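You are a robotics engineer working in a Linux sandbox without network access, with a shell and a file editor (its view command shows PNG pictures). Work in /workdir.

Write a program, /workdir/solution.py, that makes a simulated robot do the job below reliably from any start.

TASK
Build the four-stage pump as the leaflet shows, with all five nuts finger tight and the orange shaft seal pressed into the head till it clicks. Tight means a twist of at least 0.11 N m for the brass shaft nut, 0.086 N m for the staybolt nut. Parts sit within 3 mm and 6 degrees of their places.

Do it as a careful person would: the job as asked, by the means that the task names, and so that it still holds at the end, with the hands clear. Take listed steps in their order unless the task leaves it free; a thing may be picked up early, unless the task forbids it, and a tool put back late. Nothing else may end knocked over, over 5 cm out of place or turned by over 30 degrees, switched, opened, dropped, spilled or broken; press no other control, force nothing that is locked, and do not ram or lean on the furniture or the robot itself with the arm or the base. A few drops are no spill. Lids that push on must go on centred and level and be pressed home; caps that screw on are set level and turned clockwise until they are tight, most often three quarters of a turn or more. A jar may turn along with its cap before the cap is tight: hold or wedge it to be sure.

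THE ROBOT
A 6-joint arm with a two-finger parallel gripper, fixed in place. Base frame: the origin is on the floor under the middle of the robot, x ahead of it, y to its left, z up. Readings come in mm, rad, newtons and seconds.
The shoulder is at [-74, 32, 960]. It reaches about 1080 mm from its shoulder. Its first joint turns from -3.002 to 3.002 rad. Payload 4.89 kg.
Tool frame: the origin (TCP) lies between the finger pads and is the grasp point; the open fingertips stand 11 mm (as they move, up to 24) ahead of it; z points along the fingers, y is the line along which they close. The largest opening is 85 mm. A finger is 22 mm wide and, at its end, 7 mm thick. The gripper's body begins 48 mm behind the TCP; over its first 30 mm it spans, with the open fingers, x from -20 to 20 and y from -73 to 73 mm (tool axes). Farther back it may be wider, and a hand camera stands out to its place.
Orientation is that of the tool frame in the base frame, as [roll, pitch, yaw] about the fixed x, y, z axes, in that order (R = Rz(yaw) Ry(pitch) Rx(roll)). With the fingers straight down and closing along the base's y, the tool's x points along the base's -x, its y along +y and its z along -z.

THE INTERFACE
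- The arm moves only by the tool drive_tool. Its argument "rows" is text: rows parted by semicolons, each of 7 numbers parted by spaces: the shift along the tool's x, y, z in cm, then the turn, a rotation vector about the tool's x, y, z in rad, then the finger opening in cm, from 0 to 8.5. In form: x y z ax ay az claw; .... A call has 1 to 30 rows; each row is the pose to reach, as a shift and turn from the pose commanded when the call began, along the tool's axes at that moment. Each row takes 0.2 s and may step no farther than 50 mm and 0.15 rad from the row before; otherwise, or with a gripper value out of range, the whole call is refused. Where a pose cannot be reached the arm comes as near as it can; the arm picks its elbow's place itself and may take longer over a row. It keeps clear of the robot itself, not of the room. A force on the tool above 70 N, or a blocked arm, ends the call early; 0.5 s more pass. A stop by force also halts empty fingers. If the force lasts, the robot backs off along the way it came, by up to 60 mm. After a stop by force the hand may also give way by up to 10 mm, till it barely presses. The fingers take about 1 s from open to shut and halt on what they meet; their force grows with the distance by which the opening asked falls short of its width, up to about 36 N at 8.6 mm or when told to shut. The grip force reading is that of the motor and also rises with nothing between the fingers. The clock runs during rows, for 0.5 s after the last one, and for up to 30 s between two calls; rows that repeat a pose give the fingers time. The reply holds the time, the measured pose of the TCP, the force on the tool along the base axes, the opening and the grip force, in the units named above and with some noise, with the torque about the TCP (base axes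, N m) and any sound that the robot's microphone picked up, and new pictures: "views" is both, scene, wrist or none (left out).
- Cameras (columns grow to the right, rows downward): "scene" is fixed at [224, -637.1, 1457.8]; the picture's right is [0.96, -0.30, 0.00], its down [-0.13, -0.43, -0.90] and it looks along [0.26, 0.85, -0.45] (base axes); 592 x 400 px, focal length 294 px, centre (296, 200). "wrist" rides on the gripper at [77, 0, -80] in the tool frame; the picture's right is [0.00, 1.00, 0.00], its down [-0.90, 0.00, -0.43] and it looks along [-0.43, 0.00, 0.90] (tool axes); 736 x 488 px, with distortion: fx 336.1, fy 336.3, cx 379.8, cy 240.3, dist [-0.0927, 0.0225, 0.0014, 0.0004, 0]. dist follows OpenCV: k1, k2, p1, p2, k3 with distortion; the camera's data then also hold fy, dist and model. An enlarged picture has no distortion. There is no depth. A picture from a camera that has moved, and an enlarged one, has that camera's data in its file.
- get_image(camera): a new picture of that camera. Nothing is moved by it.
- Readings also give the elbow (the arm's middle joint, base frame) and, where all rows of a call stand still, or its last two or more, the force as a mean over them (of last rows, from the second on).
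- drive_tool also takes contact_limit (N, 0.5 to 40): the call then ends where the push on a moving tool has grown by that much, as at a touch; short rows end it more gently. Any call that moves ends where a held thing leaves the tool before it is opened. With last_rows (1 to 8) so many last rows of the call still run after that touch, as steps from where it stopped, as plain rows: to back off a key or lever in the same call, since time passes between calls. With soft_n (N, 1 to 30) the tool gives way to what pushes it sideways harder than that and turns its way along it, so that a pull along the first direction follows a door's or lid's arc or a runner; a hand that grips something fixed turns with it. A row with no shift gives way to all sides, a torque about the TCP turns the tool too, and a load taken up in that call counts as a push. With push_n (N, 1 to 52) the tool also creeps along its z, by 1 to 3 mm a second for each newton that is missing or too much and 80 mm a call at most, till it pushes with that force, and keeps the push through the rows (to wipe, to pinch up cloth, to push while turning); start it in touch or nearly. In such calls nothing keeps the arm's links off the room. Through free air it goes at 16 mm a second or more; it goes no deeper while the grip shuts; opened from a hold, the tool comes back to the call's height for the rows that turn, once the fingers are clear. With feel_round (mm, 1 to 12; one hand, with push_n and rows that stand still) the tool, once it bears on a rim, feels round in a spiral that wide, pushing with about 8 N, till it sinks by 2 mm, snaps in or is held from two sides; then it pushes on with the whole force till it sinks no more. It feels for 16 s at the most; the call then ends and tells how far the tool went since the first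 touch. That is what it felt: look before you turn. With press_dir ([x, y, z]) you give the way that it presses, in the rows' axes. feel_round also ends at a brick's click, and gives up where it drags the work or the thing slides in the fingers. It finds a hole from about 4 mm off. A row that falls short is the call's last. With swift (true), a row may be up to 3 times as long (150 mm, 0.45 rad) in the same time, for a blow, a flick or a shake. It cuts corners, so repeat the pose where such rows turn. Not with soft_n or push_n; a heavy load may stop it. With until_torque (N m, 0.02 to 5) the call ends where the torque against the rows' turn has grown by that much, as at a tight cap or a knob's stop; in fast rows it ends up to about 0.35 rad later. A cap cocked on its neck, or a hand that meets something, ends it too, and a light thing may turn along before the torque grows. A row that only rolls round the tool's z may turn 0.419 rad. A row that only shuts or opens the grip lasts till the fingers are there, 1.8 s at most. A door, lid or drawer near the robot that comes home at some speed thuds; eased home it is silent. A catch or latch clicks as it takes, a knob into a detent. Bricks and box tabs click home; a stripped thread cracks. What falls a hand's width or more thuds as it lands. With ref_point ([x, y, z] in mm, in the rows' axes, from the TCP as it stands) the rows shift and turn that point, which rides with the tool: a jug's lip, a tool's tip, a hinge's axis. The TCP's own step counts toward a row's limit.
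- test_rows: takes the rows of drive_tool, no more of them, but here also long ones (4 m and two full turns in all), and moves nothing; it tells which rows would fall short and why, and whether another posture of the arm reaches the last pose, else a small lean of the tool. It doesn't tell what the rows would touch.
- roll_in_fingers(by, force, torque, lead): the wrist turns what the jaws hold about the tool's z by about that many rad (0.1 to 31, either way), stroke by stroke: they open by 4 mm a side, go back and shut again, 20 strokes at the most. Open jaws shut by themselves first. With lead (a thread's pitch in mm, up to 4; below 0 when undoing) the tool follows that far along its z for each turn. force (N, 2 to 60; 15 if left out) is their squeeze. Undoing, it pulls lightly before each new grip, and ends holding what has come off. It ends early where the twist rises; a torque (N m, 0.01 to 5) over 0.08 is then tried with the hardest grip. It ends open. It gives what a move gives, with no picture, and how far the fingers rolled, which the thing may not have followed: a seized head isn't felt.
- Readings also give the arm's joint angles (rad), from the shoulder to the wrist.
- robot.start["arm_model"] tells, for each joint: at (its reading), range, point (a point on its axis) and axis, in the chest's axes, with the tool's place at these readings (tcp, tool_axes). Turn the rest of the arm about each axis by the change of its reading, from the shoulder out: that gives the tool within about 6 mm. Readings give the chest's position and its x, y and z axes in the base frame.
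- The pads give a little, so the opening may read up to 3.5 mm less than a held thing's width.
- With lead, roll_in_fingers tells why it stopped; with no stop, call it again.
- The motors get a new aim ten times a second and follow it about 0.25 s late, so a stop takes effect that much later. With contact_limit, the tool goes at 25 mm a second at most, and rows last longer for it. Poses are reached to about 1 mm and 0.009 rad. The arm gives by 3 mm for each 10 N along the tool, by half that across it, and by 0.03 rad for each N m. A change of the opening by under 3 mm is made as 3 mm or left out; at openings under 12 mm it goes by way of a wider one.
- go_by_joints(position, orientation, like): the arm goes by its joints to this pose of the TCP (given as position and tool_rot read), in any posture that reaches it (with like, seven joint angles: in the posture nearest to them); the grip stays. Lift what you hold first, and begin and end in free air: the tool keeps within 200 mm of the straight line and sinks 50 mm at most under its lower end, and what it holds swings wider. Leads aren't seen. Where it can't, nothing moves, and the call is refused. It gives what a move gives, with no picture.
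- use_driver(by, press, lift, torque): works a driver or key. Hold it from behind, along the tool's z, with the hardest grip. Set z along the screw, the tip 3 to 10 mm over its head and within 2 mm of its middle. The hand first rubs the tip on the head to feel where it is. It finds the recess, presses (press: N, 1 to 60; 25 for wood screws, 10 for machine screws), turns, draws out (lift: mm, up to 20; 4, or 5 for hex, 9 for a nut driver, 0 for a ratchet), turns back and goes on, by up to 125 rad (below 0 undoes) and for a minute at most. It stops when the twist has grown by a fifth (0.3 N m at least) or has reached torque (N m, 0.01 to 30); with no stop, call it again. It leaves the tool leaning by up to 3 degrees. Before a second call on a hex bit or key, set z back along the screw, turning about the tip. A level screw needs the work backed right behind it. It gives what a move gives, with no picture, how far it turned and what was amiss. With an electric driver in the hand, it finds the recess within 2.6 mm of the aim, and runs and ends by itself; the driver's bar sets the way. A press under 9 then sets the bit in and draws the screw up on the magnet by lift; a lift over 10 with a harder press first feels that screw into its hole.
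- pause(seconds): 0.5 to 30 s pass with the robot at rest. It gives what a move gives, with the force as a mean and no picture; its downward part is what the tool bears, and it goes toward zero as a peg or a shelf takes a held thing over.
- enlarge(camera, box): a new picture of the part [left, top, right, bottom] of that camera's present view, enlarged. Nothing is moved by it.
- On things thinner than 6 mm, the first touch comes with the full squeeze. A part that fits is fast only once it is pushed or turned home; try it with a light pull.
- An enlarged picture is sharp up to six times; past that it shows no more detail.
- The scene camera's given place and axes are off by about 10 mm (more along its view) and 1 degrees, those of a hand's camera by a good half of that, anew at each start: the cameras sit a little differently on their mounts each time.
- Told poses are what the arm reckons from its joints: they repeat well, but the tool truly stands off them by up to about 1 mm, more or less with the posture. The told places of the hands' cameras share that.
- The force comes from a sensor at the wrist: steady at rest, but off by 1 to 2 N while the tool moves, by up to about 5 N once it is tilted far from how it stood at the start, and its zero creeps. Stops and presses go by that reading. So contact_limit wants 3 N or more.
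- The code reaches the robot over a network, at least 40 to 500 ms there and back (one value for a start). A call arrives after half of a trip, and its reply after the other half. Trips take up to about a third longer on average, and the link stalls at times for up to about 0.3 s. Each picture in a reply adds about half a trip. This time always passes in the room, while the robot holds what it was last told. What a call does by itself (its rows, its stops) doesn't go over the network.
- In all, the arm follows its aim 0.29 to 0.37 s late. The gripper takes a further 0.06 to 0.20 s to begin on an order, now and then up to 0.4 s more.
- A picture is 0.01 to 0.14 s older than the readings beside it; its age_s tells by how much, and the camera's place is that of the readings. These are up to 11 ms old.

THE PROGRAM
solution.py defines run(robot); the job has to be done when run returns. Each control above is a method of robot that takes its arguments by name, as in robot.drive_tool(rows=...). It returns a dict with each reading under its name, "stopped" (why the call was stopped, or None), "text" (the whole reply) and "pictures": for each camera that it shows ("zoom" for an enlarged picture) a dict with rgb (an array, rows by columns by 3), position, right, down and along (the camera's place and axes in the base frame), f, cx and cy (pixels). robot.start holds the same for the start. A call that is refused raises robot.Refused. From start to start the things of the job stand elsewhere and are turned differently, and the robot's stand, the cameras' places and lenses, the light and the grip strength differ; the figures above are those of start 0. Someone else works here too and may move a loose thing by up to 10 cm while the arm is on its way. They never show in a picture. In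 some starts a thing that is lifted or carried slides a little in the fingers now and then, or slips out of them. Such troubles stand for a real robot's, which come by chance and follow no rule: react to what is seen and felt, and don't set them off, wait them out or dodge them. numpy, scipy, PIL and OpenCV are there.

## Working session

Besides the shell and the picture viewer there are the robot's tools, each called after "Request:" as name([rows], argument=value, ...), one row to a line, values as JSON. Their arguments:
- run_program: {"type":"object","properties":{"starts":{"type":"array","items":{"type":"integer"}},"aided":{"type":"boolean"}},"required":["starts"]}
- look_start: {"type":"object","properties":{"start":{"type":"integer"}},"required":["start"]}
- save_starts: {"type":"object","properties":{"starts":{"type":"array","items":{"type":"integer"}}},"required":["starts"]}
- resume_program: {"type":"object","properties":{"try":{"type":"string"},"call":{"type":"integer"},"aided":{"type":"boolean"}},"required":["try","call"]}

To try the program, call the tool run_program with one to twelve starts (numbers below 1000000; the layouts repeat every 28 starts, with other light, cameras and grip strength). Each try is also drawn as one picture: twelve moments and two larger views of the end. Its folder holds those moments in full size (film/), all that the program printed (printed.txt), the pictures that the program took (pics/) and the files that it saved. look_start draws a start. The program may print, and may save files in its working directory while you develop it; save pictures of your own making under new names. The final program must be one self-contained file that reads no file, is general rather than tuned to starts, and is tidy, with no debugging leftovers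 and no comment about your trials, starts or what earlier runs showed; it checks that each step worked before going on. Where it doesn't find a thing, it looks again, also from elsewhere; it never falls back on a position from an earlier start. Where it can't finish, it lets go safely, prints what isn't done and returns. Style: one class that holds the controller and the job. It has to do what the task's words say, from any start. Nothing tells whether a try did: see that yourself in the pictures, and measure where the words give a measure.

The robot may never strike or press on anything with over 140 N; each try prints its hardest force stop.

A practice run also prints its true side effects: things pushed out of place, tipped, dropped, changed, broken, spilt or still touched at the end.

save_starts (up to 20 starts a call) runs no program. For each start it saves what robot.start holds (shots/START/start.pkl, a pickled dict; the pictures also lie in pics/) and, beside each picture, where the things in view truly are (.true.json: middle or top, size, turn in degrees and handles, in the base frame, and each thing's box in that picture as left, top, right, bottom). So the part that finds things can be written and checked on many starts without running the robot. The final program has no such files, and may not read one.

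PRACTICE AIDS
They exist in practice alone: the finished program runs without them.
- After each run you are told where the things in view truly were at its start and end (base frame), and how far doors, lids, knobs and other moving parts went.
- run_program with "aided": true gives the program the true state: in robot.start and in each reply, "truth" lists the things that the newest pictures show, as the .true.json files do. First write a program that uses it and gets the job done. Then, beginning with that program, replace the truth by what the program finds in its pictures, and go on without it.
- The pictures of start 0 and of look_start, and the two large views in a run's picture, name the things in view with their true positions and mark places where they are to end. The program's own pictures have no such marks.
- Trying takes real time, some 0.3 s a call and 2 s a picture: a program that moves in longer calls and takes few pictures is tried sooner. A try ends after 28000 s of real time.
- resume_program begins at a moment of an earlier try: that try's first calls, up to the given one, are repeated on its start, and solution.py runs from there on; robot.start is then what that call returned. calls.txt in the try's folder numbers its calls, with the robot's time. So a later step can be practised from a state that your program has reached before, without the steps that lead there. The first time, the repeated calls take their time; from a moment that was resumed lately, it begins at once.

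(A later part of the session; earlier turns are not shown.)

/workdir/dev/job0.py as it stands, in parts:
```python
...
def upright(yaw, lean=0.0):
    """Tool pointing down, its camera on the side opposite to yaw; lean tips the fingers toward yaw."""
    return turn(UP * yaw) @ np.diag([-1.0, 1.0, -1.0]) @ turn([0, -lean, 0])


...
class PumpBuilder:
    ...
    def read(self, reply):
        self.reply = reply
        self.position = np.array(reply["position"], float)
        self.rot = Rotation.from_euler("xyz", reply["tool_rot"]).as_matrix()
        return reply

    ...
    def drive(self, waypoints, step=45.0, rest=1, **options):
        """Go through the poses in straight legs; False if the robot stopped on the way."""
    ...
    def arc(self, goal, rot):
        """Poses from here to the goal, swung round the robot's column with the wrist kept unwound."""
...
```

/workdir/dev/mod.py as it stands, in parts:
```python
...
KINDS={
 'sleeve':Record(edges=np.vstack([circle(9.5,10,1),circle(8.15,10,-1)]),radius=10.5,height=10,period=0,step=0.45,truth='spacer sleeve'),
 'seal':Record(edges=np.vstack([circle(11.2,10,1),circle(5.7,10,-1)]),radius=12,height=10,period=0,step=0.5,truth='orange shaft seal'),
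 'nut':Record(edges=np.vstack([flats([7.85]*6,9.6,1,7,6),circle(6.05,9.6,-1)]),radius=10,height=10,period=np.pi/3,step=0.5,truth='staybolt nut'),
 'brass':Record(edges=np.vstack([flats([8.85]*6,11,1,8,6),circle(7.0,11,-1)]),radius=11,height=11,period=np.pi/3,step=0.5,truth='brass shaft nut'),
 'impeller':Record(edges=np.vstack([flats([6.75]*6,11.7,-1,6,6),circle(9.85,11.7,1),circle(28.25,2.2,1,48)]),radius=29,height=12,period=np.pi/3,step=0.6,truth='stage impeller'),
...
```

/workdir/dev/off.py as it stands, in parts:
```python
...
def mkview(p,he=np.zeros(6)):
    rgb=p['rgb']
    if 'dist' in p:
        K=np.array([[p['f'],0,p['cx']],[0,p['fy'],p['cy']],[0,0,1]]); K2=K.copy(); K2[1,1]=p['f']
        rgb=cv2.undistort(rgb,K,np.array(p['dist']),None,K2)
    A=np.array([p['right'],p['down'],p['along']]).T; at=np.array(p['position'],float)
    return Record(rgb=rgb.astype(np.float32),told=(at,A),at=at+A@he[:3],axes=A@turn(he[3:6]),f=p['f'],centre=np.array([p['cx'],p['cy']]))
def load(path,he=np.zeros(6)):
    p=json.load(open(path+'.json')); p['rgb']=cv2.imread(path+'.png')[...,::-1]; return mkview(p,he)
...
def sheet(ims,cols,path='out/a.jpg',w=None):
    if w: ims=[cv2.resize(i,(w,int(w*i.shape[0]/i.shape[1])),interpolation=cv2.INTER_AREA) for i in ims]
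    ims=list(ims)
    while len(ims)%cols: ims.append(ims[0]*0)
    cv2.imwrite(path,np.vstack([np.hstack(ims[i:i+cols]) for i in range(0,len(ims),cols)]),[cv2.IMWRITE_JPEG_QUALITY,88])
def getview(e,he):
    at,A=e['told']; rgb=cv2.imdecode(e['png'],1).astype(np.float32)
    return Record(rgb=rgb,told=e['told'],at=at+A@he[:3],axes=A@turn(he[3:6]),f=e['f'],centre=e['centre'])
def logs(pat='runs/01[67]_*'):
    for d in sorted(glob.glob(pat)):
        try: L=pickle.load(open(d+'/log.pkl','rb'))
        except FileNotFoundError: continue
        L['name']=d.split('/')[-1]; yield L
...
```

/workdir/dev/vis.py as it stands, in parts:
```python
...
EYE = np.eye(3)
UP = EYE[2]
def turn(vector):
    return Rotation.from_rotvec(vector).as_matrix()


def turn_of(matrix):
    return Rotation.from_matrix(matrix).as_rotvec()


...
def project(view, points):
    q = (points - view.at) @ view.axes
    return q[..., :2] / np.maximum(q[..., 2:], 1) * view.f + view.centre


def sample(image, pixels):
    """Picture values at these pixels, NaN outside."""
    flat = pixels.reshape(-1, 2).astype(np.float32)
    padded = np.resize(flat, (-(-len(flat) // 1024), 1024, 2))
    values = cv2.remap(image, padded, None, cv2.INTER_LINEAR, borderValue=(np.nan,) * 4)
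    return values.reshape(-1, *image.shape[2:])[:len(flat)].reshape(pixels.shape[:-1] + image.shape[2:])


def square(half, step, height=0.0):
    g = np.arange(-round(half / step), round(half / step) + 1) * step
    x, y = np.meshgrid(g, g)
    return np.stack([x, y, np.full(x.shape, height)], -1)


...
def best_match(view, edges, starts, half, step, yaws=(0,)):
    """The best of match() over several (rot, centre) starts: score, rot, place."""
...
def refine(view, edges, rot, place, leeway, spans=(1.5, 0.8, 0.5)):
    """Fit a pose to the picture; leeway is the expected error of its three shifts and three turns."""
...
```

Request:
run_program(starts=[0])

```text
start 0: the program ran to its end; ended at 18 s after 16 calls; force stops 0; side effects: none; picture: runs/019_start0/film.png
truly, at the start (base frame, mm): stage chamber middle [346.0, 728.0, 753.0], turned 143.0 degrees; stage impeller middle [879.0, 433.0, 746.0], turned -80.0 degrees; spacer sleeve middle [275.0, 799.0, 745.0], turned 145.0 degrees; stage chamber middle [539.0, 805.0, 753.0], turned 57.0 degrees; stage impeller middle [793.0, 496.0, 746.0], turned -73.0 degrees; spacer sleeve middle [299.0, 537.0, 745.0], turned 77.0 degrees; stage chamber middle [138.0, 725.0, 753.0], turned 52.0 degrees; stage impeller middle [440.0, 461.0, 746.0], turned 36.0 degrees; spacer sleeve middle [231.0, 891.0, 745.0], turned 140.0 degrees; stage chamber middle [63.0, 870.0, 753.0], turned -169.0 degrees; stage impeller middle [547.0, 427.0, 746.0], turned -161.0 degrees; outer jacket middle [393.0, 950.0, 786.0], turned 44.0 degrees; pump head middle [687.0, 632.0, 752.0], turned 104.0 degrees; brass shaft nut middle [287.0, 958.0, 745.0], turned 174.0 degrees; orange shaft seal middle [484.0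, 736.0, 745.0], turned 68.0 degrees; staybolt nut middle [606.0, 539.0, 745.0], turned -163.0 degrees
truly, at the end (base frame, mm): stage chamber middle [346.0, 728.0, 753.0], turned 143.0 degrees; stage impeller middle [879.0, 433.0, 746.0], turned -80.0 degrees; stage chamber middle [539.0, 805.0, 753.0], turned 57.0 degrees; stage impeller middle [793.0, 496.0, 746.0], turned -73.0 degrees; stage chamber middle [138.0, 725.0, 753.0], turned 52.0 degrees; stage impeller middle [440.0, 461.0, 746.0], turned 36.0 degrees; stage chamber middle [63.0, 870.0, 753.0], turned -169.0 degrees; stage impeller middle [547.0, 427.0, 746.0], turned -161.0 degrees; outer jacket middle [393.0, 950.0, 786.0], turned 44.0 degrees; pump head middle [687.0, 632.0, 752.0], turned 104.0 degrees; orange shaft seal middle [484.0, 736.0, 745.0], turned 68.0 degrees; staybolt nut middle [606.0, 539.0, 745.0], turned -163.0 degrees; staybolt nut middle [686.0, 452.0, 745.0], turned -73.0 degrees; staybolt nut middle [509.0, 510.0, 745.0], turned -118.0 degrees; staybolt nut middle [554.0, 281.0, 745.0], turned -87.0 degrees
{'at': [1.33396, 0.06632, 0.0, 1.43798, 1.50378, 1.57097, 1.33326], 'range': [[-2.96706, 2.96706], [-1.65806, 1.95477], [0.0, 0.0], [0.03491, 2.86234], [-1.15192, 4.76475], [-2.96706, 2.96706], [-3.05433, 3.05433]], 'point': [[60.0, 0.0, 0.0], [-74.1, 32.4, 0.0], [-74.1, 32.4, 0.0], [59.8, 29.0, 424.1], [151.6, 409.2, 450.1], [28.1, 439.0, 450.1], [51.6, 536.2, 350.1]], 'axis': [[0.0, 0.0, 1.0], [-0.9721, 0.2347, 0.0], [0.0, 0.0, 0.0], [-0.9721, 0.2347, 0.0], [0.9721, -0.2347, 0.0], [-0.2347, -0.9721, 0.0004], [0.0001, -0.0004, -1.0]], 'slides': [False, False, False, False, False, False, False], 'tcp': [51.6, 536.1, 208.0], 'tool_axes': [[-1.0, -0.0007, -0.0001], [-0.0007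, 1.0, -0.0004], [0.0001, -0.0004, -1.0]]}
2.2 every row is in reach
2.4 would fall short: row 2 (row 2: joint 6 at its end (1 is at the shoulder); short by 13.0 mm and 0.646 rad; another posture of the arm reaches the last pose)
2.6 would fall short: row 2 (row 2: joint 6 at its end (1 is at the shoulder); short by 9.0 mm and 0.454 rad; another posture of the arm reaches the last pose)
2.75 would fall short: row 2 (row 2: joint 6 at its end (1 is at the shoulder); short by 6.0 mm and 0.314 rad; another posture of the arm reaches the last pose)
-2.4 every row is in reach
-2.6 every row is in reach
-2.8 every row is in reach
-3.0 every row is in reach
```

```bash
cd /workdir; cat > dev/t9.py <<'EOF'
from off import *
ims=[]
for p,P,R,w in pickle.load(open('runs/019_start0/hand.pkl','rb')):
    v=mkview(p); d=P-v.at; ax=0 if abs(d@R[:,0])<abs(d@R[:,1]) else 1
    s=np.arange(-130,130,0.5); z=np.arange(-260,50,0.5); S,Z=np.meshgrid(s,z)
    G=P+S[...,None]*R[:,ax]+Z[...,None]*R[:,2]
    im=np.nan_to_num(sample(v.rgb,project(v,G))); im=(255*(im/255)**0.55)[...,::-1].astype(np.uint8).copy()
    for k in range(-120,121,20): cv2.line(im,((k+130)*2,0),((k+130)*2,im.shape[0]),(0,255,255) if k else (0,0,255),1) if k%40==0 else 0
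    for k in range(-240,41,40): cv2.line(im,(0,(k+260)*2),(im.shape[1],(k+260)*2),(0,255,255) if k else (0,0,255),1)
    ims.append(im); print(d,np.degrees(np.arctan2(d[2],np.hypot(*d[:2]))))
sheet(ims,4)
EOF
python3 dev/t9.py
```

```text
[ 296.   986.9 -307.6] -16.622681336965453
[ 296.   986.9 -307.7] -16.62778702194997
[ 295.9  986.9 -307.5] -16.618013117522484
[ 296.5  987.8 -307.4] -16.597160793195332
```

View /workdir/out/a.jpg

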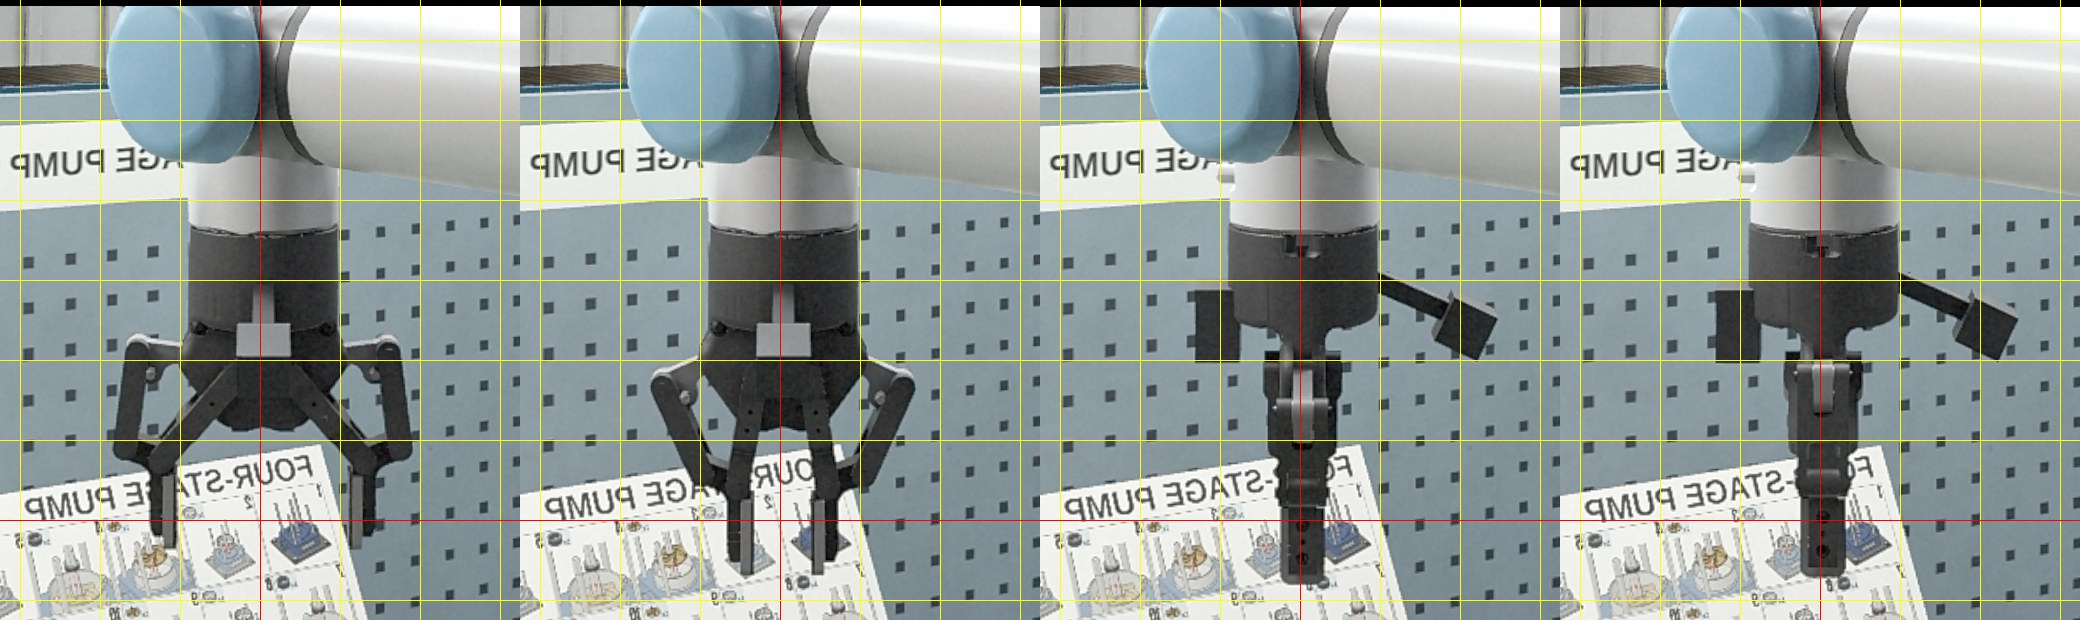

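```bash
cd /workdir; cat > dev/t10.py <<'EOF'
from mod import *
def bare_bench(view, places):
    rgb = sample(cv2.GaussianBlur(view.rgb,(0,0),0.8), project(view, places))
    shade = np.log(rgb + 12)
    slope = np.hypot(*np.gradient(shade, axis=(0, 1))).max(-1)
    smooth = cv2.erode((slope < 0.035).astype(np.uint8), np.ones((3, 3), np.uint8))
    _, labels, stats, _ = cv2.connectedComponentsWithStats(smooth, connectivity=4)
    n=len(places)//2
    votes=np.bincount(labels[n-60:n+60,n-60:n+60].ravel()); votes[0]=0
    return labels == votes.argmax()
ims=[]
for L in logs():
    P=L['pump'].copy(); P[2]-=0.9; R=turn(UP*(L['yaw']-np.pi/2))
    free=np.zeros((701,701),bool); k=0
    for e in L['log']:
        if e['tag']!='wide': continue
        v=getview(e,L['he']); s=(0,-300,300)[k]; k+=1
        m=bare_bench(v,square(400,2)@R.T+P+R[:,0]*s)
        free[150:551,150+s//2:551+s//2]|=m
    im=np.dstack([free[::-1][120:500,25:675]*200]*3).astype(np.uint8)
    op=cv2.morphologyEx((~free).astype(np.uint8),cv2.MORPH_OPEN,cv2.getStructuringElement(2,(25,25)))
    im[op[::-1][120:500,25:675]>0]=(0,0,120)
    cv2.putText(im,L['name'],(4,16),0,0.5,(0,255,255),1)
    ims.append(im)
sheet(ims[:12],3,w=500)
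EOF
python3 dev/t10.py
```

```text
(no output)
```

View /workdir/out/a.jpg

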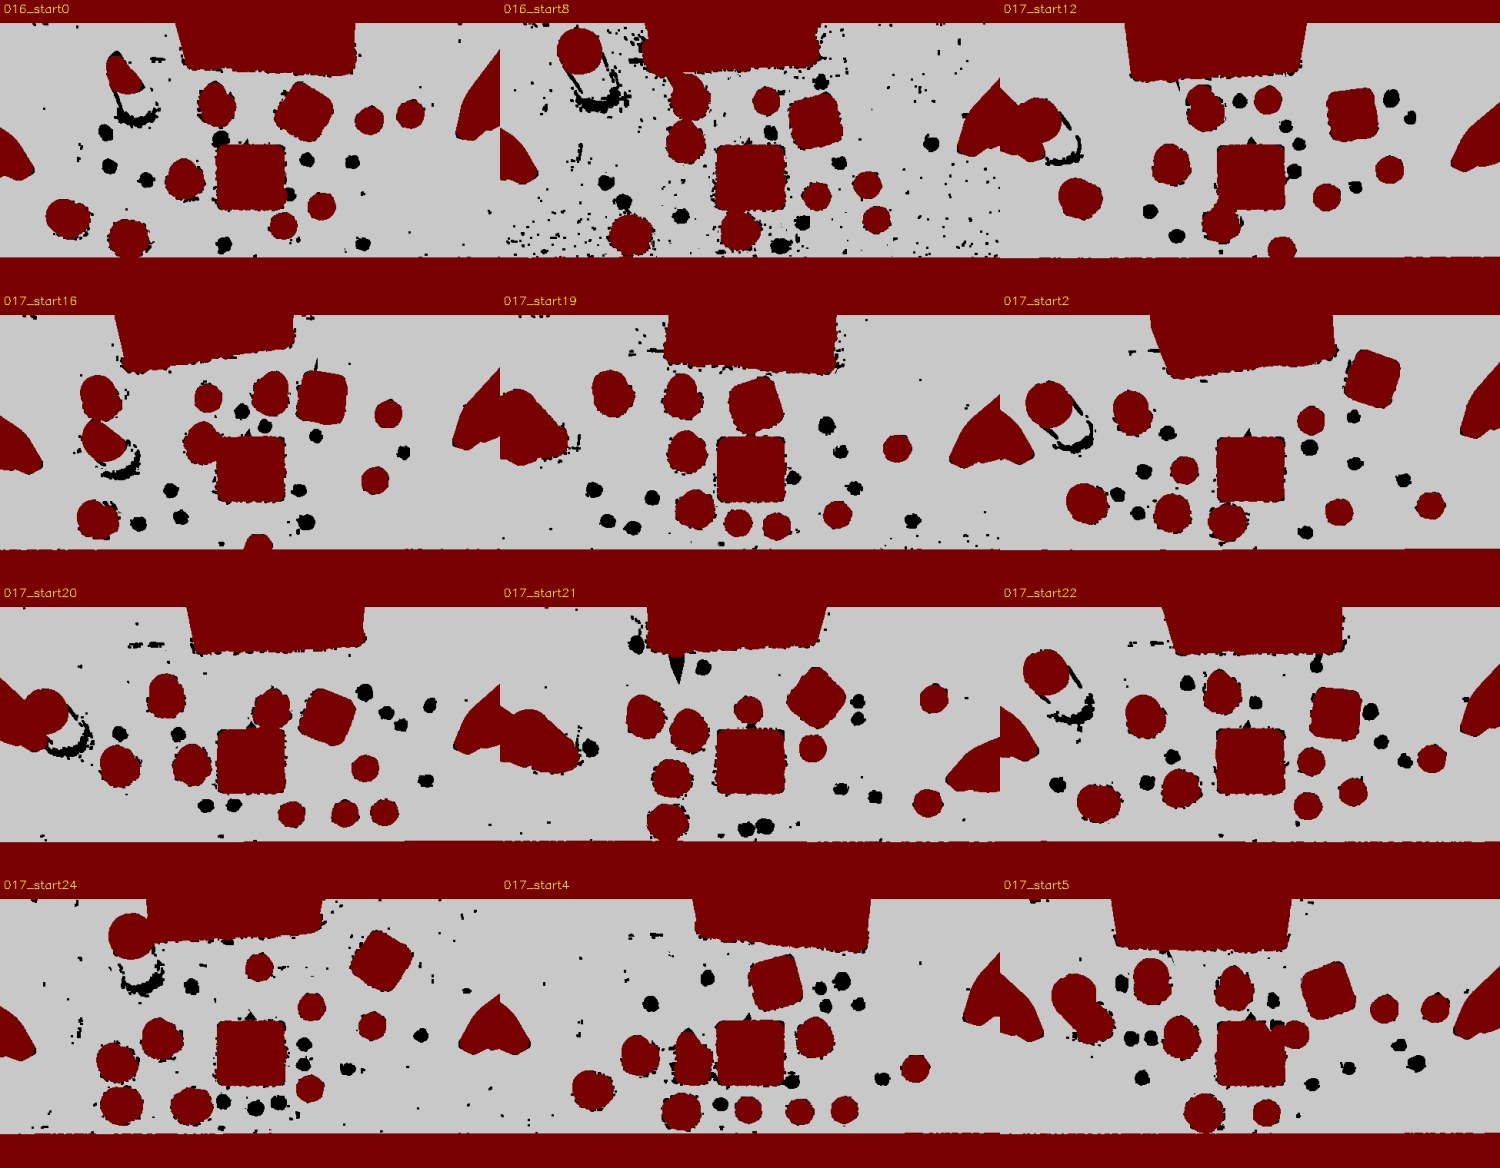

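```bash
cd /workdir; cat > dev/e18.py <<'EOF'
def run(robot):
    j=PumpBuilder(robot); g=np.array([500,450,1000.]); R=upright(0.7)
    j.drive(j.arc(g,R)[1:])
    def go(tag,d,n=1,rest=1,**kw):
        p=j.position; r=j.rot
        rows=['%.3f %.3f %.3f 0 0 0 8.5'%tuple(np.array(d)@R/10*(i+1)/n) for i in range(n)]
        j.read(robot.drive_tool(rows=';'.join(rows+rows[-1:]*rest),**kw))
        print(tag,(j.position-p-d).round(1),(j.position-g).round(1),(turn_of(j.rot@R.T)*1e3).round())
    for k in range(4): go('zero',[0,0,0])
    for k in range(4): go('x.3',[0.3,0,0])
    for k in range(2): go('x-.3',[-0.3,0,0])
    for k in range(3): go('z-20',[0,0,-20])
    for k in range(3): go('z-20c',[0,0,-20],contact_limit=8)
    for k in range(2): go('z+60',[0,0,60],2)
    for k in range(4): go('zero',[0,0,0],rest=4)
    for k in range(4): go('z-5',[0,0,-5],rest=4)
EOF
cat dev/vis.py dev/job0.py dev/e18.py > solution.py
```

```text
(no output)
```

Request:
run_program(starts=[0])

```text
start 0: the program ran to its end; ended at 43 s after 27 calls; force stops 0; side effects: none; picture: runs/020_start0/film.png
truly, at the start (base frame, mm): stage chamber middle [346.0, 728.0, 753.0], turned 143.0 degrees; stage impeller middle [879.0, 433.0, 746.0], turned -80.0 degrees; spacer sleeve middle [275.0, 799.0, 745.0], turned 145.0 degrees; stage chamber middle [539.0, 805.0, 753.0], turned 57.0 degrees; stage impeller middle [793.0, 496.0, 746.0], turned -73.0 degrees; spacer sleeve middle [299.0, 537.0, 745.0], turned 77.0 degrees; stage chamber middle [138.0, 725.0, 753.0], turned 52.0 degrees; stage impeller middle [440.0, 461.0, 746.0], turned 36.0 degrees; spacer sleeve middle [231.0, 891.0, 745.0], turned 140.0 degrees; stage chamber middle [63.0, 870.0,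 753.0], turned -169.0 degrees; stage impeller middle [547.0, 427.0, 746.0], turned -161.0 degrees; outer jacket middle [393.0, 950.0, 786.0], turned 44.0 degrees; pump head middle [687.0, 632.0, 752.0], turned 104.0 degrees; brass shaft nut middle [287.0, 958.0, 745.0], turned 174.0 degrees; orange shaft seal middle [484.0, 736.0, 745.0], turned 68.0 degrees; staybolt nut middle [606.0, 539.0, 745.0], turned -163.0 degrees
truly, at the end (base frame, mm): stage chamber middle [346.0, 728.0, 753.0], turned 143.0 degrees; stage impeller middle [879.0, 433.0, 746.0], turned -80.0 degrees; spacer sleeve middle [275.0, 799.0, 745.0], turned 145.0 degrees; stage chamber middle [539.0, 805.0, 753.0], turned 57.0 degrees; stage impeller middle [793.0, 496.0, 746.0], turned -73.0 degrees; spacer sleeve middle [299.0, 537.0, 745.0], turned 77.0 degrees; stage chamber middle [138.0, 725.0, 753.0], turned 52.0 degrees; stage impeller middle [440.0, 461.0, 746.0], turned 36.0 degrees; stage chamber middle [63.0, 870.0, 753.0], turned -169.0 degrees; stage impeller middle [547.0, 427.0, 746.0], turned -161.0 degrees; outer jacket middle [393.0, 950.0, 786.0], turned 44.0 degrees; pump head middle [687.0, 632.0, 752.0], turned 104.0 degrees; staybolt nut middle [606.0, 539.0, 745.0], turned -163.0 degrees; staybolt nut middle [686.0, 452.0, 745.0], turned -73.0 degrees; staybolt nut middle [509.0, 510.0, 745.0], turned -118.0 degrees; staybolt nut middle [554.0, 281.0, 745.0], turned -87.0 degrees
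zero [-0.4  0.2  0.2] [0.  0.3 0.3] [-5. -0. -3.]
zero [0.1 0.  0. ] [0.1 0.3 0.3] [-5. -0. -3.]
zero [0. 0. 0.] [0.1 0.3 0.3] [-5. -0. -3.]
zero [0. 0. 0.] [0.1 0.3 0.3] [-5. -0. -3.]
x.3 [-0.3  0.   0. ] [0.1 0.3 0.3] [-5. -0. -3.]
x.3 [ 0.8 -0.3  0. ] [1.2 0.  0.3] [-5. -0. -3.]
x.3 [-0.3  0.   0. ] [1.2 0.  0.3] [-5. -0. -3.]
x.3 [-0.3  0.   0. ] [1.2 0.  0.3] [-5. -0. -3.]
x-.3 [0.3 0.  0. ] [1.2 0.  0.3] [-5. -0. -3.]
x-.3 [0.3 0.  0. ] [1.2 0.  0.3] [-5. -0. -3.]
z-20 [-0.3 -0.2 -0.2] [  0.9  -0.2 -19.9] [-5. -0. -3.]
z-20 [ 0.   0.1 -0.4] [  0.9  -0.1 -40.3] [-5. -0. -3.]
z-20 [-0.1  0.   0.6] [  0.8  -0.1 -59.7] [-5. -0. -3.]
z-20c [ 0.3 -0.1 -0.2] [  1.1  -0.2 -79.9] [-5. -0. -3.]
z-20c [ 0.  -0.1  0. ] [  1.1  -0.3 -99.9] [-5. -0. -3.]
z-20c [-0.3  0.4  0. ] [ 8.000e-01  1.000e-01 -1.199e+02] [-5. -0. -3.]
z+60 [ 0.  -0.1 -0.1] [  0.8   0.  -60. ] [-4. -1. -3.]
z+60 [-0.3 -0.2  0. ] [ 0.5 -0.2  0. ] [-4. -1. -3.]
zero [ 0.   0.  -0.1] [ 0.5 -0.2 -0.1] [-5. -0. -3.]
zero [0. 0. 0.] [ 0.5 -0.2 -0.1] [-5. -0. -3.]
zero [0. 0. 0.] [ 0.5 -0.2 -0.1] [-5. -0. -3.]
zero [0. 0. 0.] [ 0.5 -0.2 -0.1] [-5. -0. -3.]
z-5 [-0.2 -0.1  0.1] [ 0.3 -0.3 -5. ] [-5. -0. -3.]
z-5 [ 0.3 -0.1  0.1] [ 0.6 -0.4 -9.9] [-5. -0. -3.]
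z-5 [-0.1 -0.1 -0.3] [  0.5  -0.5 -15.2] [-5. -0. -3.]
z-5 [0.1 0.1 0.3] [  0.6  -0.4 -19.9] [-5. -0. -3.]
```

```bash
cd /workdir; df -h . | tail -1; du -sh runs/017_start4; cat > dev/t11.py <<'EOF'
from mod import *
R=pickle.load(open('out/det.pkl','rb'))
np.set_printoptions(precision=2,suppress=True,linewidth=200)
def feat(im):
    im=np.log(im[...,::-1].astype(float)+8); n=len(im); g=np.linspace(-1.6,1.6,n); d=np.hypot(*np.meshgrid(g,g))
    ins=im[(d<0.9)&(d>0.55)]; sur=np.median(im[d>1.4],0); f=ins-sur
    return np.r_[np.percentile(f.mean(1),[50,85]),np.percentile(f[:,0]-f[:,2],[50,80]),np.median(f[:,0]-f[:,1])]
for k in KINDS:
    T=[r for r in R if r['k']==k and r['true'] and r['im'].min(-1).min()>0 and r['s1']>0.3]
    F=np.array([feat(r['im']) for r in T]); print(k,len(T),'lo',np.percentile(F,0,0),np.percentile(F,4,0),'hi',np.percentile(F,96,0),np.percentile(F,100,0))
    Fa=[r for r in R if r['k']==k and not r['true'] and r['dp']>100 and r['dd']>45]
    print('    false far from parts',sorted([round(float(r['s0']),2) for r in Fa])[::-1][:25])
# channels
res={}
for L in logs():
    for e in L['log']:
        if not e['tag'].startswith('close:'): continue
        k=[n for n,K in KINDS.items() if K.truth==e['tag'][6:]][0]
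        if k not in('seal','head','impeller','brass','sleeve'): continue
        K=KINDS[k]; v=getview(e,L['he']); c=np.array([*e['thing']['centre'][:2],L['pump'][2]-0.9])
        row=[]
        for ch in ([0,1,2],[0],[2]):
            u=Record(**{**vars(v),'rgb':v.rgb[...,ch]})
            s1,r,p=best_match(u,K.edges,[(EYE,c)],3,K.step,np.arange(0,K.period,0.05) if K.period else (0,))
            s2,r,p=refine(u,K.edges,r,p,[1,1,.3,0,0,.05*bool(K.period)],(1,0.5)); row+=[s1,s2]
        res.setdefault(k,[]).append(row)
for k,r in res.items(): print(k,'median',np.median(r,0),'low',np.sort(r,0)[1])
EOF
time python3 dev/t11.py
```

```text
/dev/vda        252G  2.2G   79G   3% /
42M	runs/017_start4
sleeve 71 lo [-0.9  -0.68 -0.06 -0.04  0.03] [-0.82 -0.63 -0.05 -0.03  0.03] hi [-0.52 -0.06 -0.01  0.01  0.06] [-0.46  0.01 -0.01  0.01  0.07]
    false far from parts [0.37, 0.36, 0.35, 0.34, 0.31, 0.29, 0.29, 0.28, 0.28, 0.28, 0.28, 0.28, 0.27, 0.27, 0.27, 0.27, 0.27, 0.27, 0.27, 0.26, 0.26, 0.26, 0.26, 0.26, 0.26]
seal 1 lo [-0.17 -0.15  1.18  1.2   0.87] [-0.17 -0.15  1.18  1.2   0.87] hi [-0.17 -0.15  1.18  1.2   0.87] [-0.17 -0.15  1.18  1.2   0.87]
    false far from parts [0.7, 0.69, 0.69, 0.69, 0.69, 0.69, 0.69, 0.68, 0.68, 0.68, 0.68, 0.68, 0.68, 0.68, 0.68, 0.68, 0.67, 0.67, 0.67, 0.67, 0.67, 0.67, 0.67, 0.67, 0.66]
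nut 60 lo [-0.3  -0.09 -0.05 -0.04  0.01] [-0.13  0.14 -0.03 -0.02  0.04] hi [0.51 0.7  0.09 0.13 0.12] [0.54 0.74 0.12 0.16 0.12]
    false far from parts [0.98, 0.98, 0.98, 0.98, 0.98, 0.98, 0.97, 0.97, 0.96, 0.96, 0.96, 0.95, 0.95, 0.95, 0.95, 0.95, 0.92, 0.92, 0.91, 0.91, 0.91, 0.91, 0.88, 0.88, 0.85]
brass 16 lo [0.02 0.16 0.22 0.35 0.08] [0.04 0.18 0.23 0.35 0.09] hi [0.35 0.54 0.7  0.83 0.25] [0.38 0.56 0.73 0.86 0.27]
    false far from parts [0.49, 0.49, 0.48, 0.47, 0.47, 0.47, 0.47, 0.46, 0.46, 0.46, 0.46, 0.45, 0.45, 0.45, 0.44, 0.44, 0.44, 0.44, 0.44, 0.44, 0.44, 0.44, 0.44, 0.44, 0.44]
impeller 20 lo [-0.09  0.04  0.09  0.2   0.02] [0.03 0.22 0.09 0.2  0.03] hi [0.51 0.56 0.73 0.79 0.25] [0.55 0.57 0.74 0.86 0.26]
    false far from parts [0.31, 0.3, 0.3, 0.3, 0.29, 0.29, 0.29, 0.29, 0.29, 0.29, 0.29, 0.29, 0.29, 0.29, 0.29, 0.29, 0.29, 0.29, 0.29, 0.29, 0.29, 0.28, 0.28, 0.28, 0.28]
chamber 35 lo [-0.45  0.4  -0.02  0.03  0.07] [0.   0.48 0.02 0.03 0.07] hi [0.73 0.79 0.06 0.09 0.11] [0.76 0.81 0.07 0.16 0.13]
    false far from parts []
jacket 1 lo [-0.73 -0.65  0.03  0.04  0.02] [-0.73 -0.65  0.03  0.04  0.02] hi [-0.73 -0.65  0.03  0.04  0.02] [-0.73 -0.65  0.03  0.04  0.02]
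    false far from parts []Traceback (most recent call last):
  File "/workdir/dev/t11.py", line 10, in <module>
    F=np.array([feat(r['im']) for r in T]); print(k,len(T),'lo',np.percentile(F,0,0),np.percentile(F,4,0),'hi',np.percentile(F,96,0),np.percentile(F,100,0))
                                                                ~~~~~~~~~~~~~^^^^^^^
    return _quantile_unchecked(
        a, q, axis, out, overwrite_input, method, keepdims, weights)
    return _ureduce(a,
                    func=_quantile_ureduce_func,
    ...<5 lines>...
                    overwrite_input=overwrite_input,
                    method=method)
    r = func(a, **kwargs)
    result = _quantile(arr,
                       quantiles=q,
    ...<2 lines>...
                       out=out,
                       weights=wgt)
    slices_having_nans = np.isnan(arr[-1, ...])
                                  ~~~^^^^^^^^^
IndexError: index -1 is out of bounds for axis 0 with size 0

real	0m1.202s
user	0m1.178s
sys	0m0.173s
```

```bash
cd /workdir; sed -i "s/r\['im'\].min(-1).min()>0/r['im'].max(-1).min()>0/" dev/t11.py; time python3 dev/t11.py 2>&1 | grep -v false
```

```text
sleeve 76 lo [-0.9  -0.68 -0.06 -0.04  0.03] [-0.82 -0.62 -0.05 -0.03  0.03] hi [-0.52 -0.06 -0.01  0.01  0.07] [-0.46  0.01 -0.01  0.01  0.07]
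seal 21 lo [-0.18 -0.17  1.03  1.05  0.73] [-0.18 -0.17  1.03  1.05  0.76] hi [-0.05 -0.03  1.19  1.21  0.88] [-0.01  0.    1.2   1.21  0.88]
nut 61 lo [-0.3  -0.09 -0.05 -0.04  0.01] [-0.12  0.14 -0.03 -0.02  0.04] hi [0.51 0.7  0.09 0.13 0.12] [0.54 0.74 0.12 0.16 0.12]
brass 24 lo [-0.06  0.08  0.22  0.35  0.08] [0.02 0.15 0.23 0.36 0.09] hi [0.38 0.61 0.73 0.9  0.27] [0.38 0.63 0.75 0.92 0.27]
impeller 64 lo [-0.41 -0.2   0.07  0.2   0.02] [-0.25 -0.08  0.1   0.31  0.03] hi [0.49 0.55 0.85 1.09 0.3 ] [0.55 0.57 0.87 1.25 0.32]
chamber 35 lo [-0.45  0.4  -0.02  0.03  0.07] [0.   0.48 0.02 0.03 0.07] hi [0.73 0.79 0.06 0.09 0.11] [0.76 0.81 0.07 0.16 0.13]
jacket 1 lo [-0.73 -0.65  0.03  0.04  0.02] [-0.73 -0.65  0.03  0.04  0.02] hi [-0.73 -0.65  0.03  0.04  0.02] [-0.73 -0.65  0.03  0.04  0.02]
Traceback (most recent call last):
  File "/workdir/dev/t11.py", line 10, in <module>
    F=np.array([feat(r['im']) for r in T]); print(k,len(T),'lo',np.percentile(F,0,0),np.percentile(F,4,0),'hi',np.percentile(F,96,0),np.percentile(F,100,0))
                                                                ~~~~~~~~~~~~~^^^^^^^
IndexError: index -1 is out of bounds for axis 0 with size 0
real	0m1.176s
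user	0m1.292s
sys	0m0.081s
```

```bash
cd /workdir; sed -i "s/^for k in KINDS:/for k in []:/" dev/t11.py; time python3 dev/t11.py 2>&1 | tail
```

```text
sleeve median [0.96 0.95 0.96 0.95 0.96 0.95] low [0.8  0.9  0.8  0.9  0.83 0.9 ]
impeller median [0.89 0.89 0.91 0.88 0.79 0.92] low [0.81 0.81 0.84 0.79 0.62 0.8 ]
seal median [0.87 0.75 0.93 0.64 0.76 0.7 ] low [0.81 0.65 0.91 0.58 0.64 0.53]
head median [0.71 0.59 0.63 0.63 0.83 0.6 ] low [0.59 0.39 0.5  0.56 0.74 0.53]
brass median [0.99 0.94 0.99 0.93 0.98 0.95] low [0.98 0.91 0.98 0.89 0.93 0.93]
real	0m14.635s
user	0m14.567s
sys	0m0.200s
```

Request:
run_program(starts=[0,7,21])

```text
start 0: the program ran to its end; ended at 241 s after 166 calls; force stops 0; side effects: none; picture: runs/021_start0/film.png
truly, at the start (base frame, mm): stage chamber middle [346.0, 728.0, 753.0], turned 143.0 degrees; stage impeller middle [879.0, 433.0, 746.0], turned -80.0 degrees; spacer sleeve middle [275.0, 799.0, 745.0], turned 145.0 degrees; stage chamber middle [539.0, 805.0, 753.0], turned 57.0 degrees; stage impeller middle [793.0, 496.0, 746.0], turned -73.0 degrees; spacer sleeve middle [299.0, 537.0, 745.0], turned 77.0 degrees; stage chamber middle [138.0, 725.0, 753.0], turned 52.0 degrees; stage impeller middle [440.0, 461.0, 746.0], turned 36.0 degrees; spacer sleeve middle [231.0, 891.0, 745.0], turned 140.0 degrees; stage chamber middle [63.0, 870.0, 753.0], turned -169.0 degrees; stage impeller middle [547.0, 427.0, 746.0], turned -161.0 degrees; outer jacket middle [393.0, 950.0, 786.0], turned 44.0 degrees; pump head middle [687.0, 632.0, 752.0], turned 104.0 degrees; brass shaft nut middle [287.0, 958.0, 745.0], turned 174.0 degrees; orange shaft seal middle [484.0, 736.0, 745.0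], turned 68.0 degrees; staybolt nut middle [606.0, 539.0, 745.0], turned -163.0 degrees
truly, at the end (base frame, mm): stage chamber middle [346.0, 728.0, 753.0], turned 143.0 degrees; stage impeller middle [879.0, 433.0, 746.0], turned -80.0 degrees; spacer sleeve middle [275.0, 799.0, 745.0], turned 145.0 degrees; stage chamber middle [539.0, 805.0, 753.0], turned 57.0 degrees; stage impeller middle [470.0, 612.0, 796.0], turned -45.0 degrees; spacer sleeve middle [299.0, 537.0, 745.0], turned 77.0 degrees; stage chamber middle [138.0, 725.0, 753.0], turned 52.0 degrees; stage impeller middle [440.0, 461.0, 746.0], turned 36.0 degrees; spacer sleeve middle [471.0, 612.0, 807.0], turned 111.0 degrees; stage chamber middle [470.0, 612.0, 796.0], turned 143.0 degrees; stage impeller middle [547.0, 427.0, 746.0], turned -161.0 degrees; outer jacket middle [393.0, 950.0, 786.0], turned 44.0 degrees; pump head middle [687.0, 632.0, 752.0], turned 104.0 degrees; brass shaft nut middle [287.0, 958.0, 745.0], turned 174.0 degrees; orange shaft seal middle [484.0, 736.0, 745.0], turned 68.0 degrees; staybolt nut middle [606.0, 539.0, 745.0], turned -163.0 degrees
Stopped: dev stop. Not fitted: chamber, impeller, sleeve, chamber, impeller, sleeve, chamber, impeller, shaft nut, jacket, head, staybolt nut, staybolt nut, staybolt nut, staybolt nut, seal.
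[]

start 7: the program ran to its end; ended at 305 s after 210 calls; force stops 0; side effects: none; picture: runs/021_start7/film.png
truly, at the start (base frame, mm): stage chamber middle [618.0, -370.0, 753.0], turned 173.0 degrees; stage impeller middle [279.0, -326.0, 746.0], turned 159.0 degrees; spacer sleeve middle [303.0, -494.0, 745.0], turned 157.0 degrees; stage chamber middle [548.0, -112.0, 753.0], turned -109.0 degrees; stage impeller middle [387.0, -551.0, 746.0], turned -43.0 degrees; spacer sleeve middle [279.0, -120.0, 745.0], turned 2.0 degrees; stage chamber middle [502.0, -241.0, 753.0], turned 13.0 degrees; stage impeller middle [296.0, -231.0, 746.0], turned 151.0 degrees; spacer sleeve middle [533.0, -328.0, 745.0], turned -99.0 degrees; stage chamber middle [370.0, -118.0, 753.0], turned -72.0 degrees; stage impeller middle [487.0, -696.0, 746.0], turned -16.0 degrees; outer jacket middle [475.0, 10.0, 786.0], turned 173.0 degrees; pump head middle [553.0, -543.0, 752.0], turned 52.0 degrees; brass shaft nut middle [610.0, 54.0, 745.0], turned -88.0 degrees; orange shaft seal middle [256.0, -486.0, 745.0], turned -177.0 degrees; staybolt nut middle [524.0, -796.0, 745.0], turned 35.0 degrees
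truly, at the end (base frame, mm): stage chamber middle [618.0, -370.0, 753.0], turned 173.0 degrees; stage impeller middle [279.0, -326.0, 746.0], turned 159.0 degrees; spacer sleeve middle [303.0, -494.0, 745.0], turned 157.0 degrees; stage chamber middle [420.0, -398.0, 802.0], turned -83.0 degrees; stage impeller middle [415.0, -400.0, 800.0], turned 30.0 degrees; spacer sleeve middle [279.0, -120.0, 745.0], turned 2.0 degrees; stage chamber middle [502.0, -241.0, 753.0], turned 13.0 degrees; stage impeller middle [296.0, -231.0, 746.0], turned 151.0 degrees; spacer sleeve middle [415.0, -400.0, 811.0], turned -48.0 degrees; stage chamber middle [370.0, -118.0, 753.0], turned -72.0 degrees; stage impeller middle [487.0, -696.0, 746.0], turned -16.0 degrees; outer jacket middle [475.0, 10.0, 786.0], turned 173.0 degrees; pump head middle [553.0, -543.0, 752.0], turned 52.0 degrees; brass shaft nut middle [610.0, 54.0, 745.0], turned -88.0 degrees; orange shaft seal middle [256.0, -486.0, 745.0], turned -177.0 degrees; staybolt nut middle [524.0, -796.0, 745.0], turned 35.0 degrees
Stopped: dev stop. Not fitted: chamber, impeller, sleeve, chamber, impeller, sleeve, chamber, impeller, shaft nut, jacket, head, staybolt nut, staybolt nut, staybolt nut, staybolt nut, seal.
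[]

start 21: the program ran to its end; ended at 340 s after 263 calls; force stops 0; side effects: none; picture: runs/021_start21/film.png
truly, at the start (base frame, mm): stage chamber middle [592.0, 58.0, 753.0], turned 129.0 degrees; stage impeller middle [548.0, -262.0, 746.0], turned 47.0 degrees; spacer sleeve middle [755.0, 21.0, 745.0], turned 25.0 degrees; stage chamber middle [626.0, 171.0, 753.0], turned -85.0 degrees; stage impeller middle [678.0, -577.0, 746.0], turned -170.0 degrees; spacer sleeve middle [338.0, -90.0, 745.0], turned -3.0 degrees; stage chamber middle [469.0, 103.0, 753.0], turned 87.0 degrees; stage impeller middle [647.0, -97.0, 746.0], turned 143.0 degrees; spacer sleeve middle [815.0, 194.0, 745.0], turned 162.0 degrees; stage chamber middle [359.0, 114.0, 753.0], turned 137.0 degrees; stage impeller middle [406.0, -561.0, 746.0], turned -25.0 degrees; outer jacket middle [539.0, 402.0, 786.0], turned 101.0 degrees; pump head middle [678.0, -271.0, 752.0], turned 140.0 degrees; orange shaft seal middle [346.0, -139.0, 745.0], turned -125.0 degrees; staybolt nut middle [423.0, -426.0, 745.0], turned 147.0 degrees; staybolt nut middle [443.0, -336.0, 745.0], turned -65.0 degrees
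truly, at the end (base frame, mm): stage chamber middle [515.0, -100.0, 796.0], turned 141.0 degrees; stage impeller middle [515.0, -100.0, 796.0], turned 90.0 degrees; spacer sleeve middle [515.0, -100.0, 807.0], turned 42.0 degrees; stage chamber middle [626.0, 171.0, 753.0], turned -85.0 degrees; stage impeller middle [678.0, -577.0, 746.0], turned -170.0 degrees; spacer sleeve middle [338.0, -90.0, 745.0], turned -3.0 degrees; stage chamber middle [469.0, 103.0, 753.0], turned 87.0 degrees; stage impeller middle [647.0, -97.0, 746.0], turned 143.0 degrees; stage chamber middle [359.0, 114.0, 753.0], turned 137.0 degrees; stage impeller middle [406.0, -561.0, 746.0], turned -25.0 degrees; pump head middle [678.0, -271.0, 752.0], turned 140.0 degrees; orange shaft seal middle [346.0, -139.0, 745.0], turned -125.0 degrees; staybolt nut middle [423.0, -426.0, 745.0], turned 147.0 degrees; staybolt nut middle [443.0, -336.0, 745.0], turned -65.0 degrees; staybolt nut middle [671.0, -380.0, 745.0], turned 105.0 degrees; staybolt nut middle [624.0, -380.0, 745.0], turned -55.0 degrees
Stopped: dev stop. Not fitted: chamber, impeller, sleeve, chamber, impeller, sleeve, chamber, impeller, shaft nut, jacket, head, staybolt nut, staybolt nut, staybolt nut, staybolt nut, seal.
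[]
```

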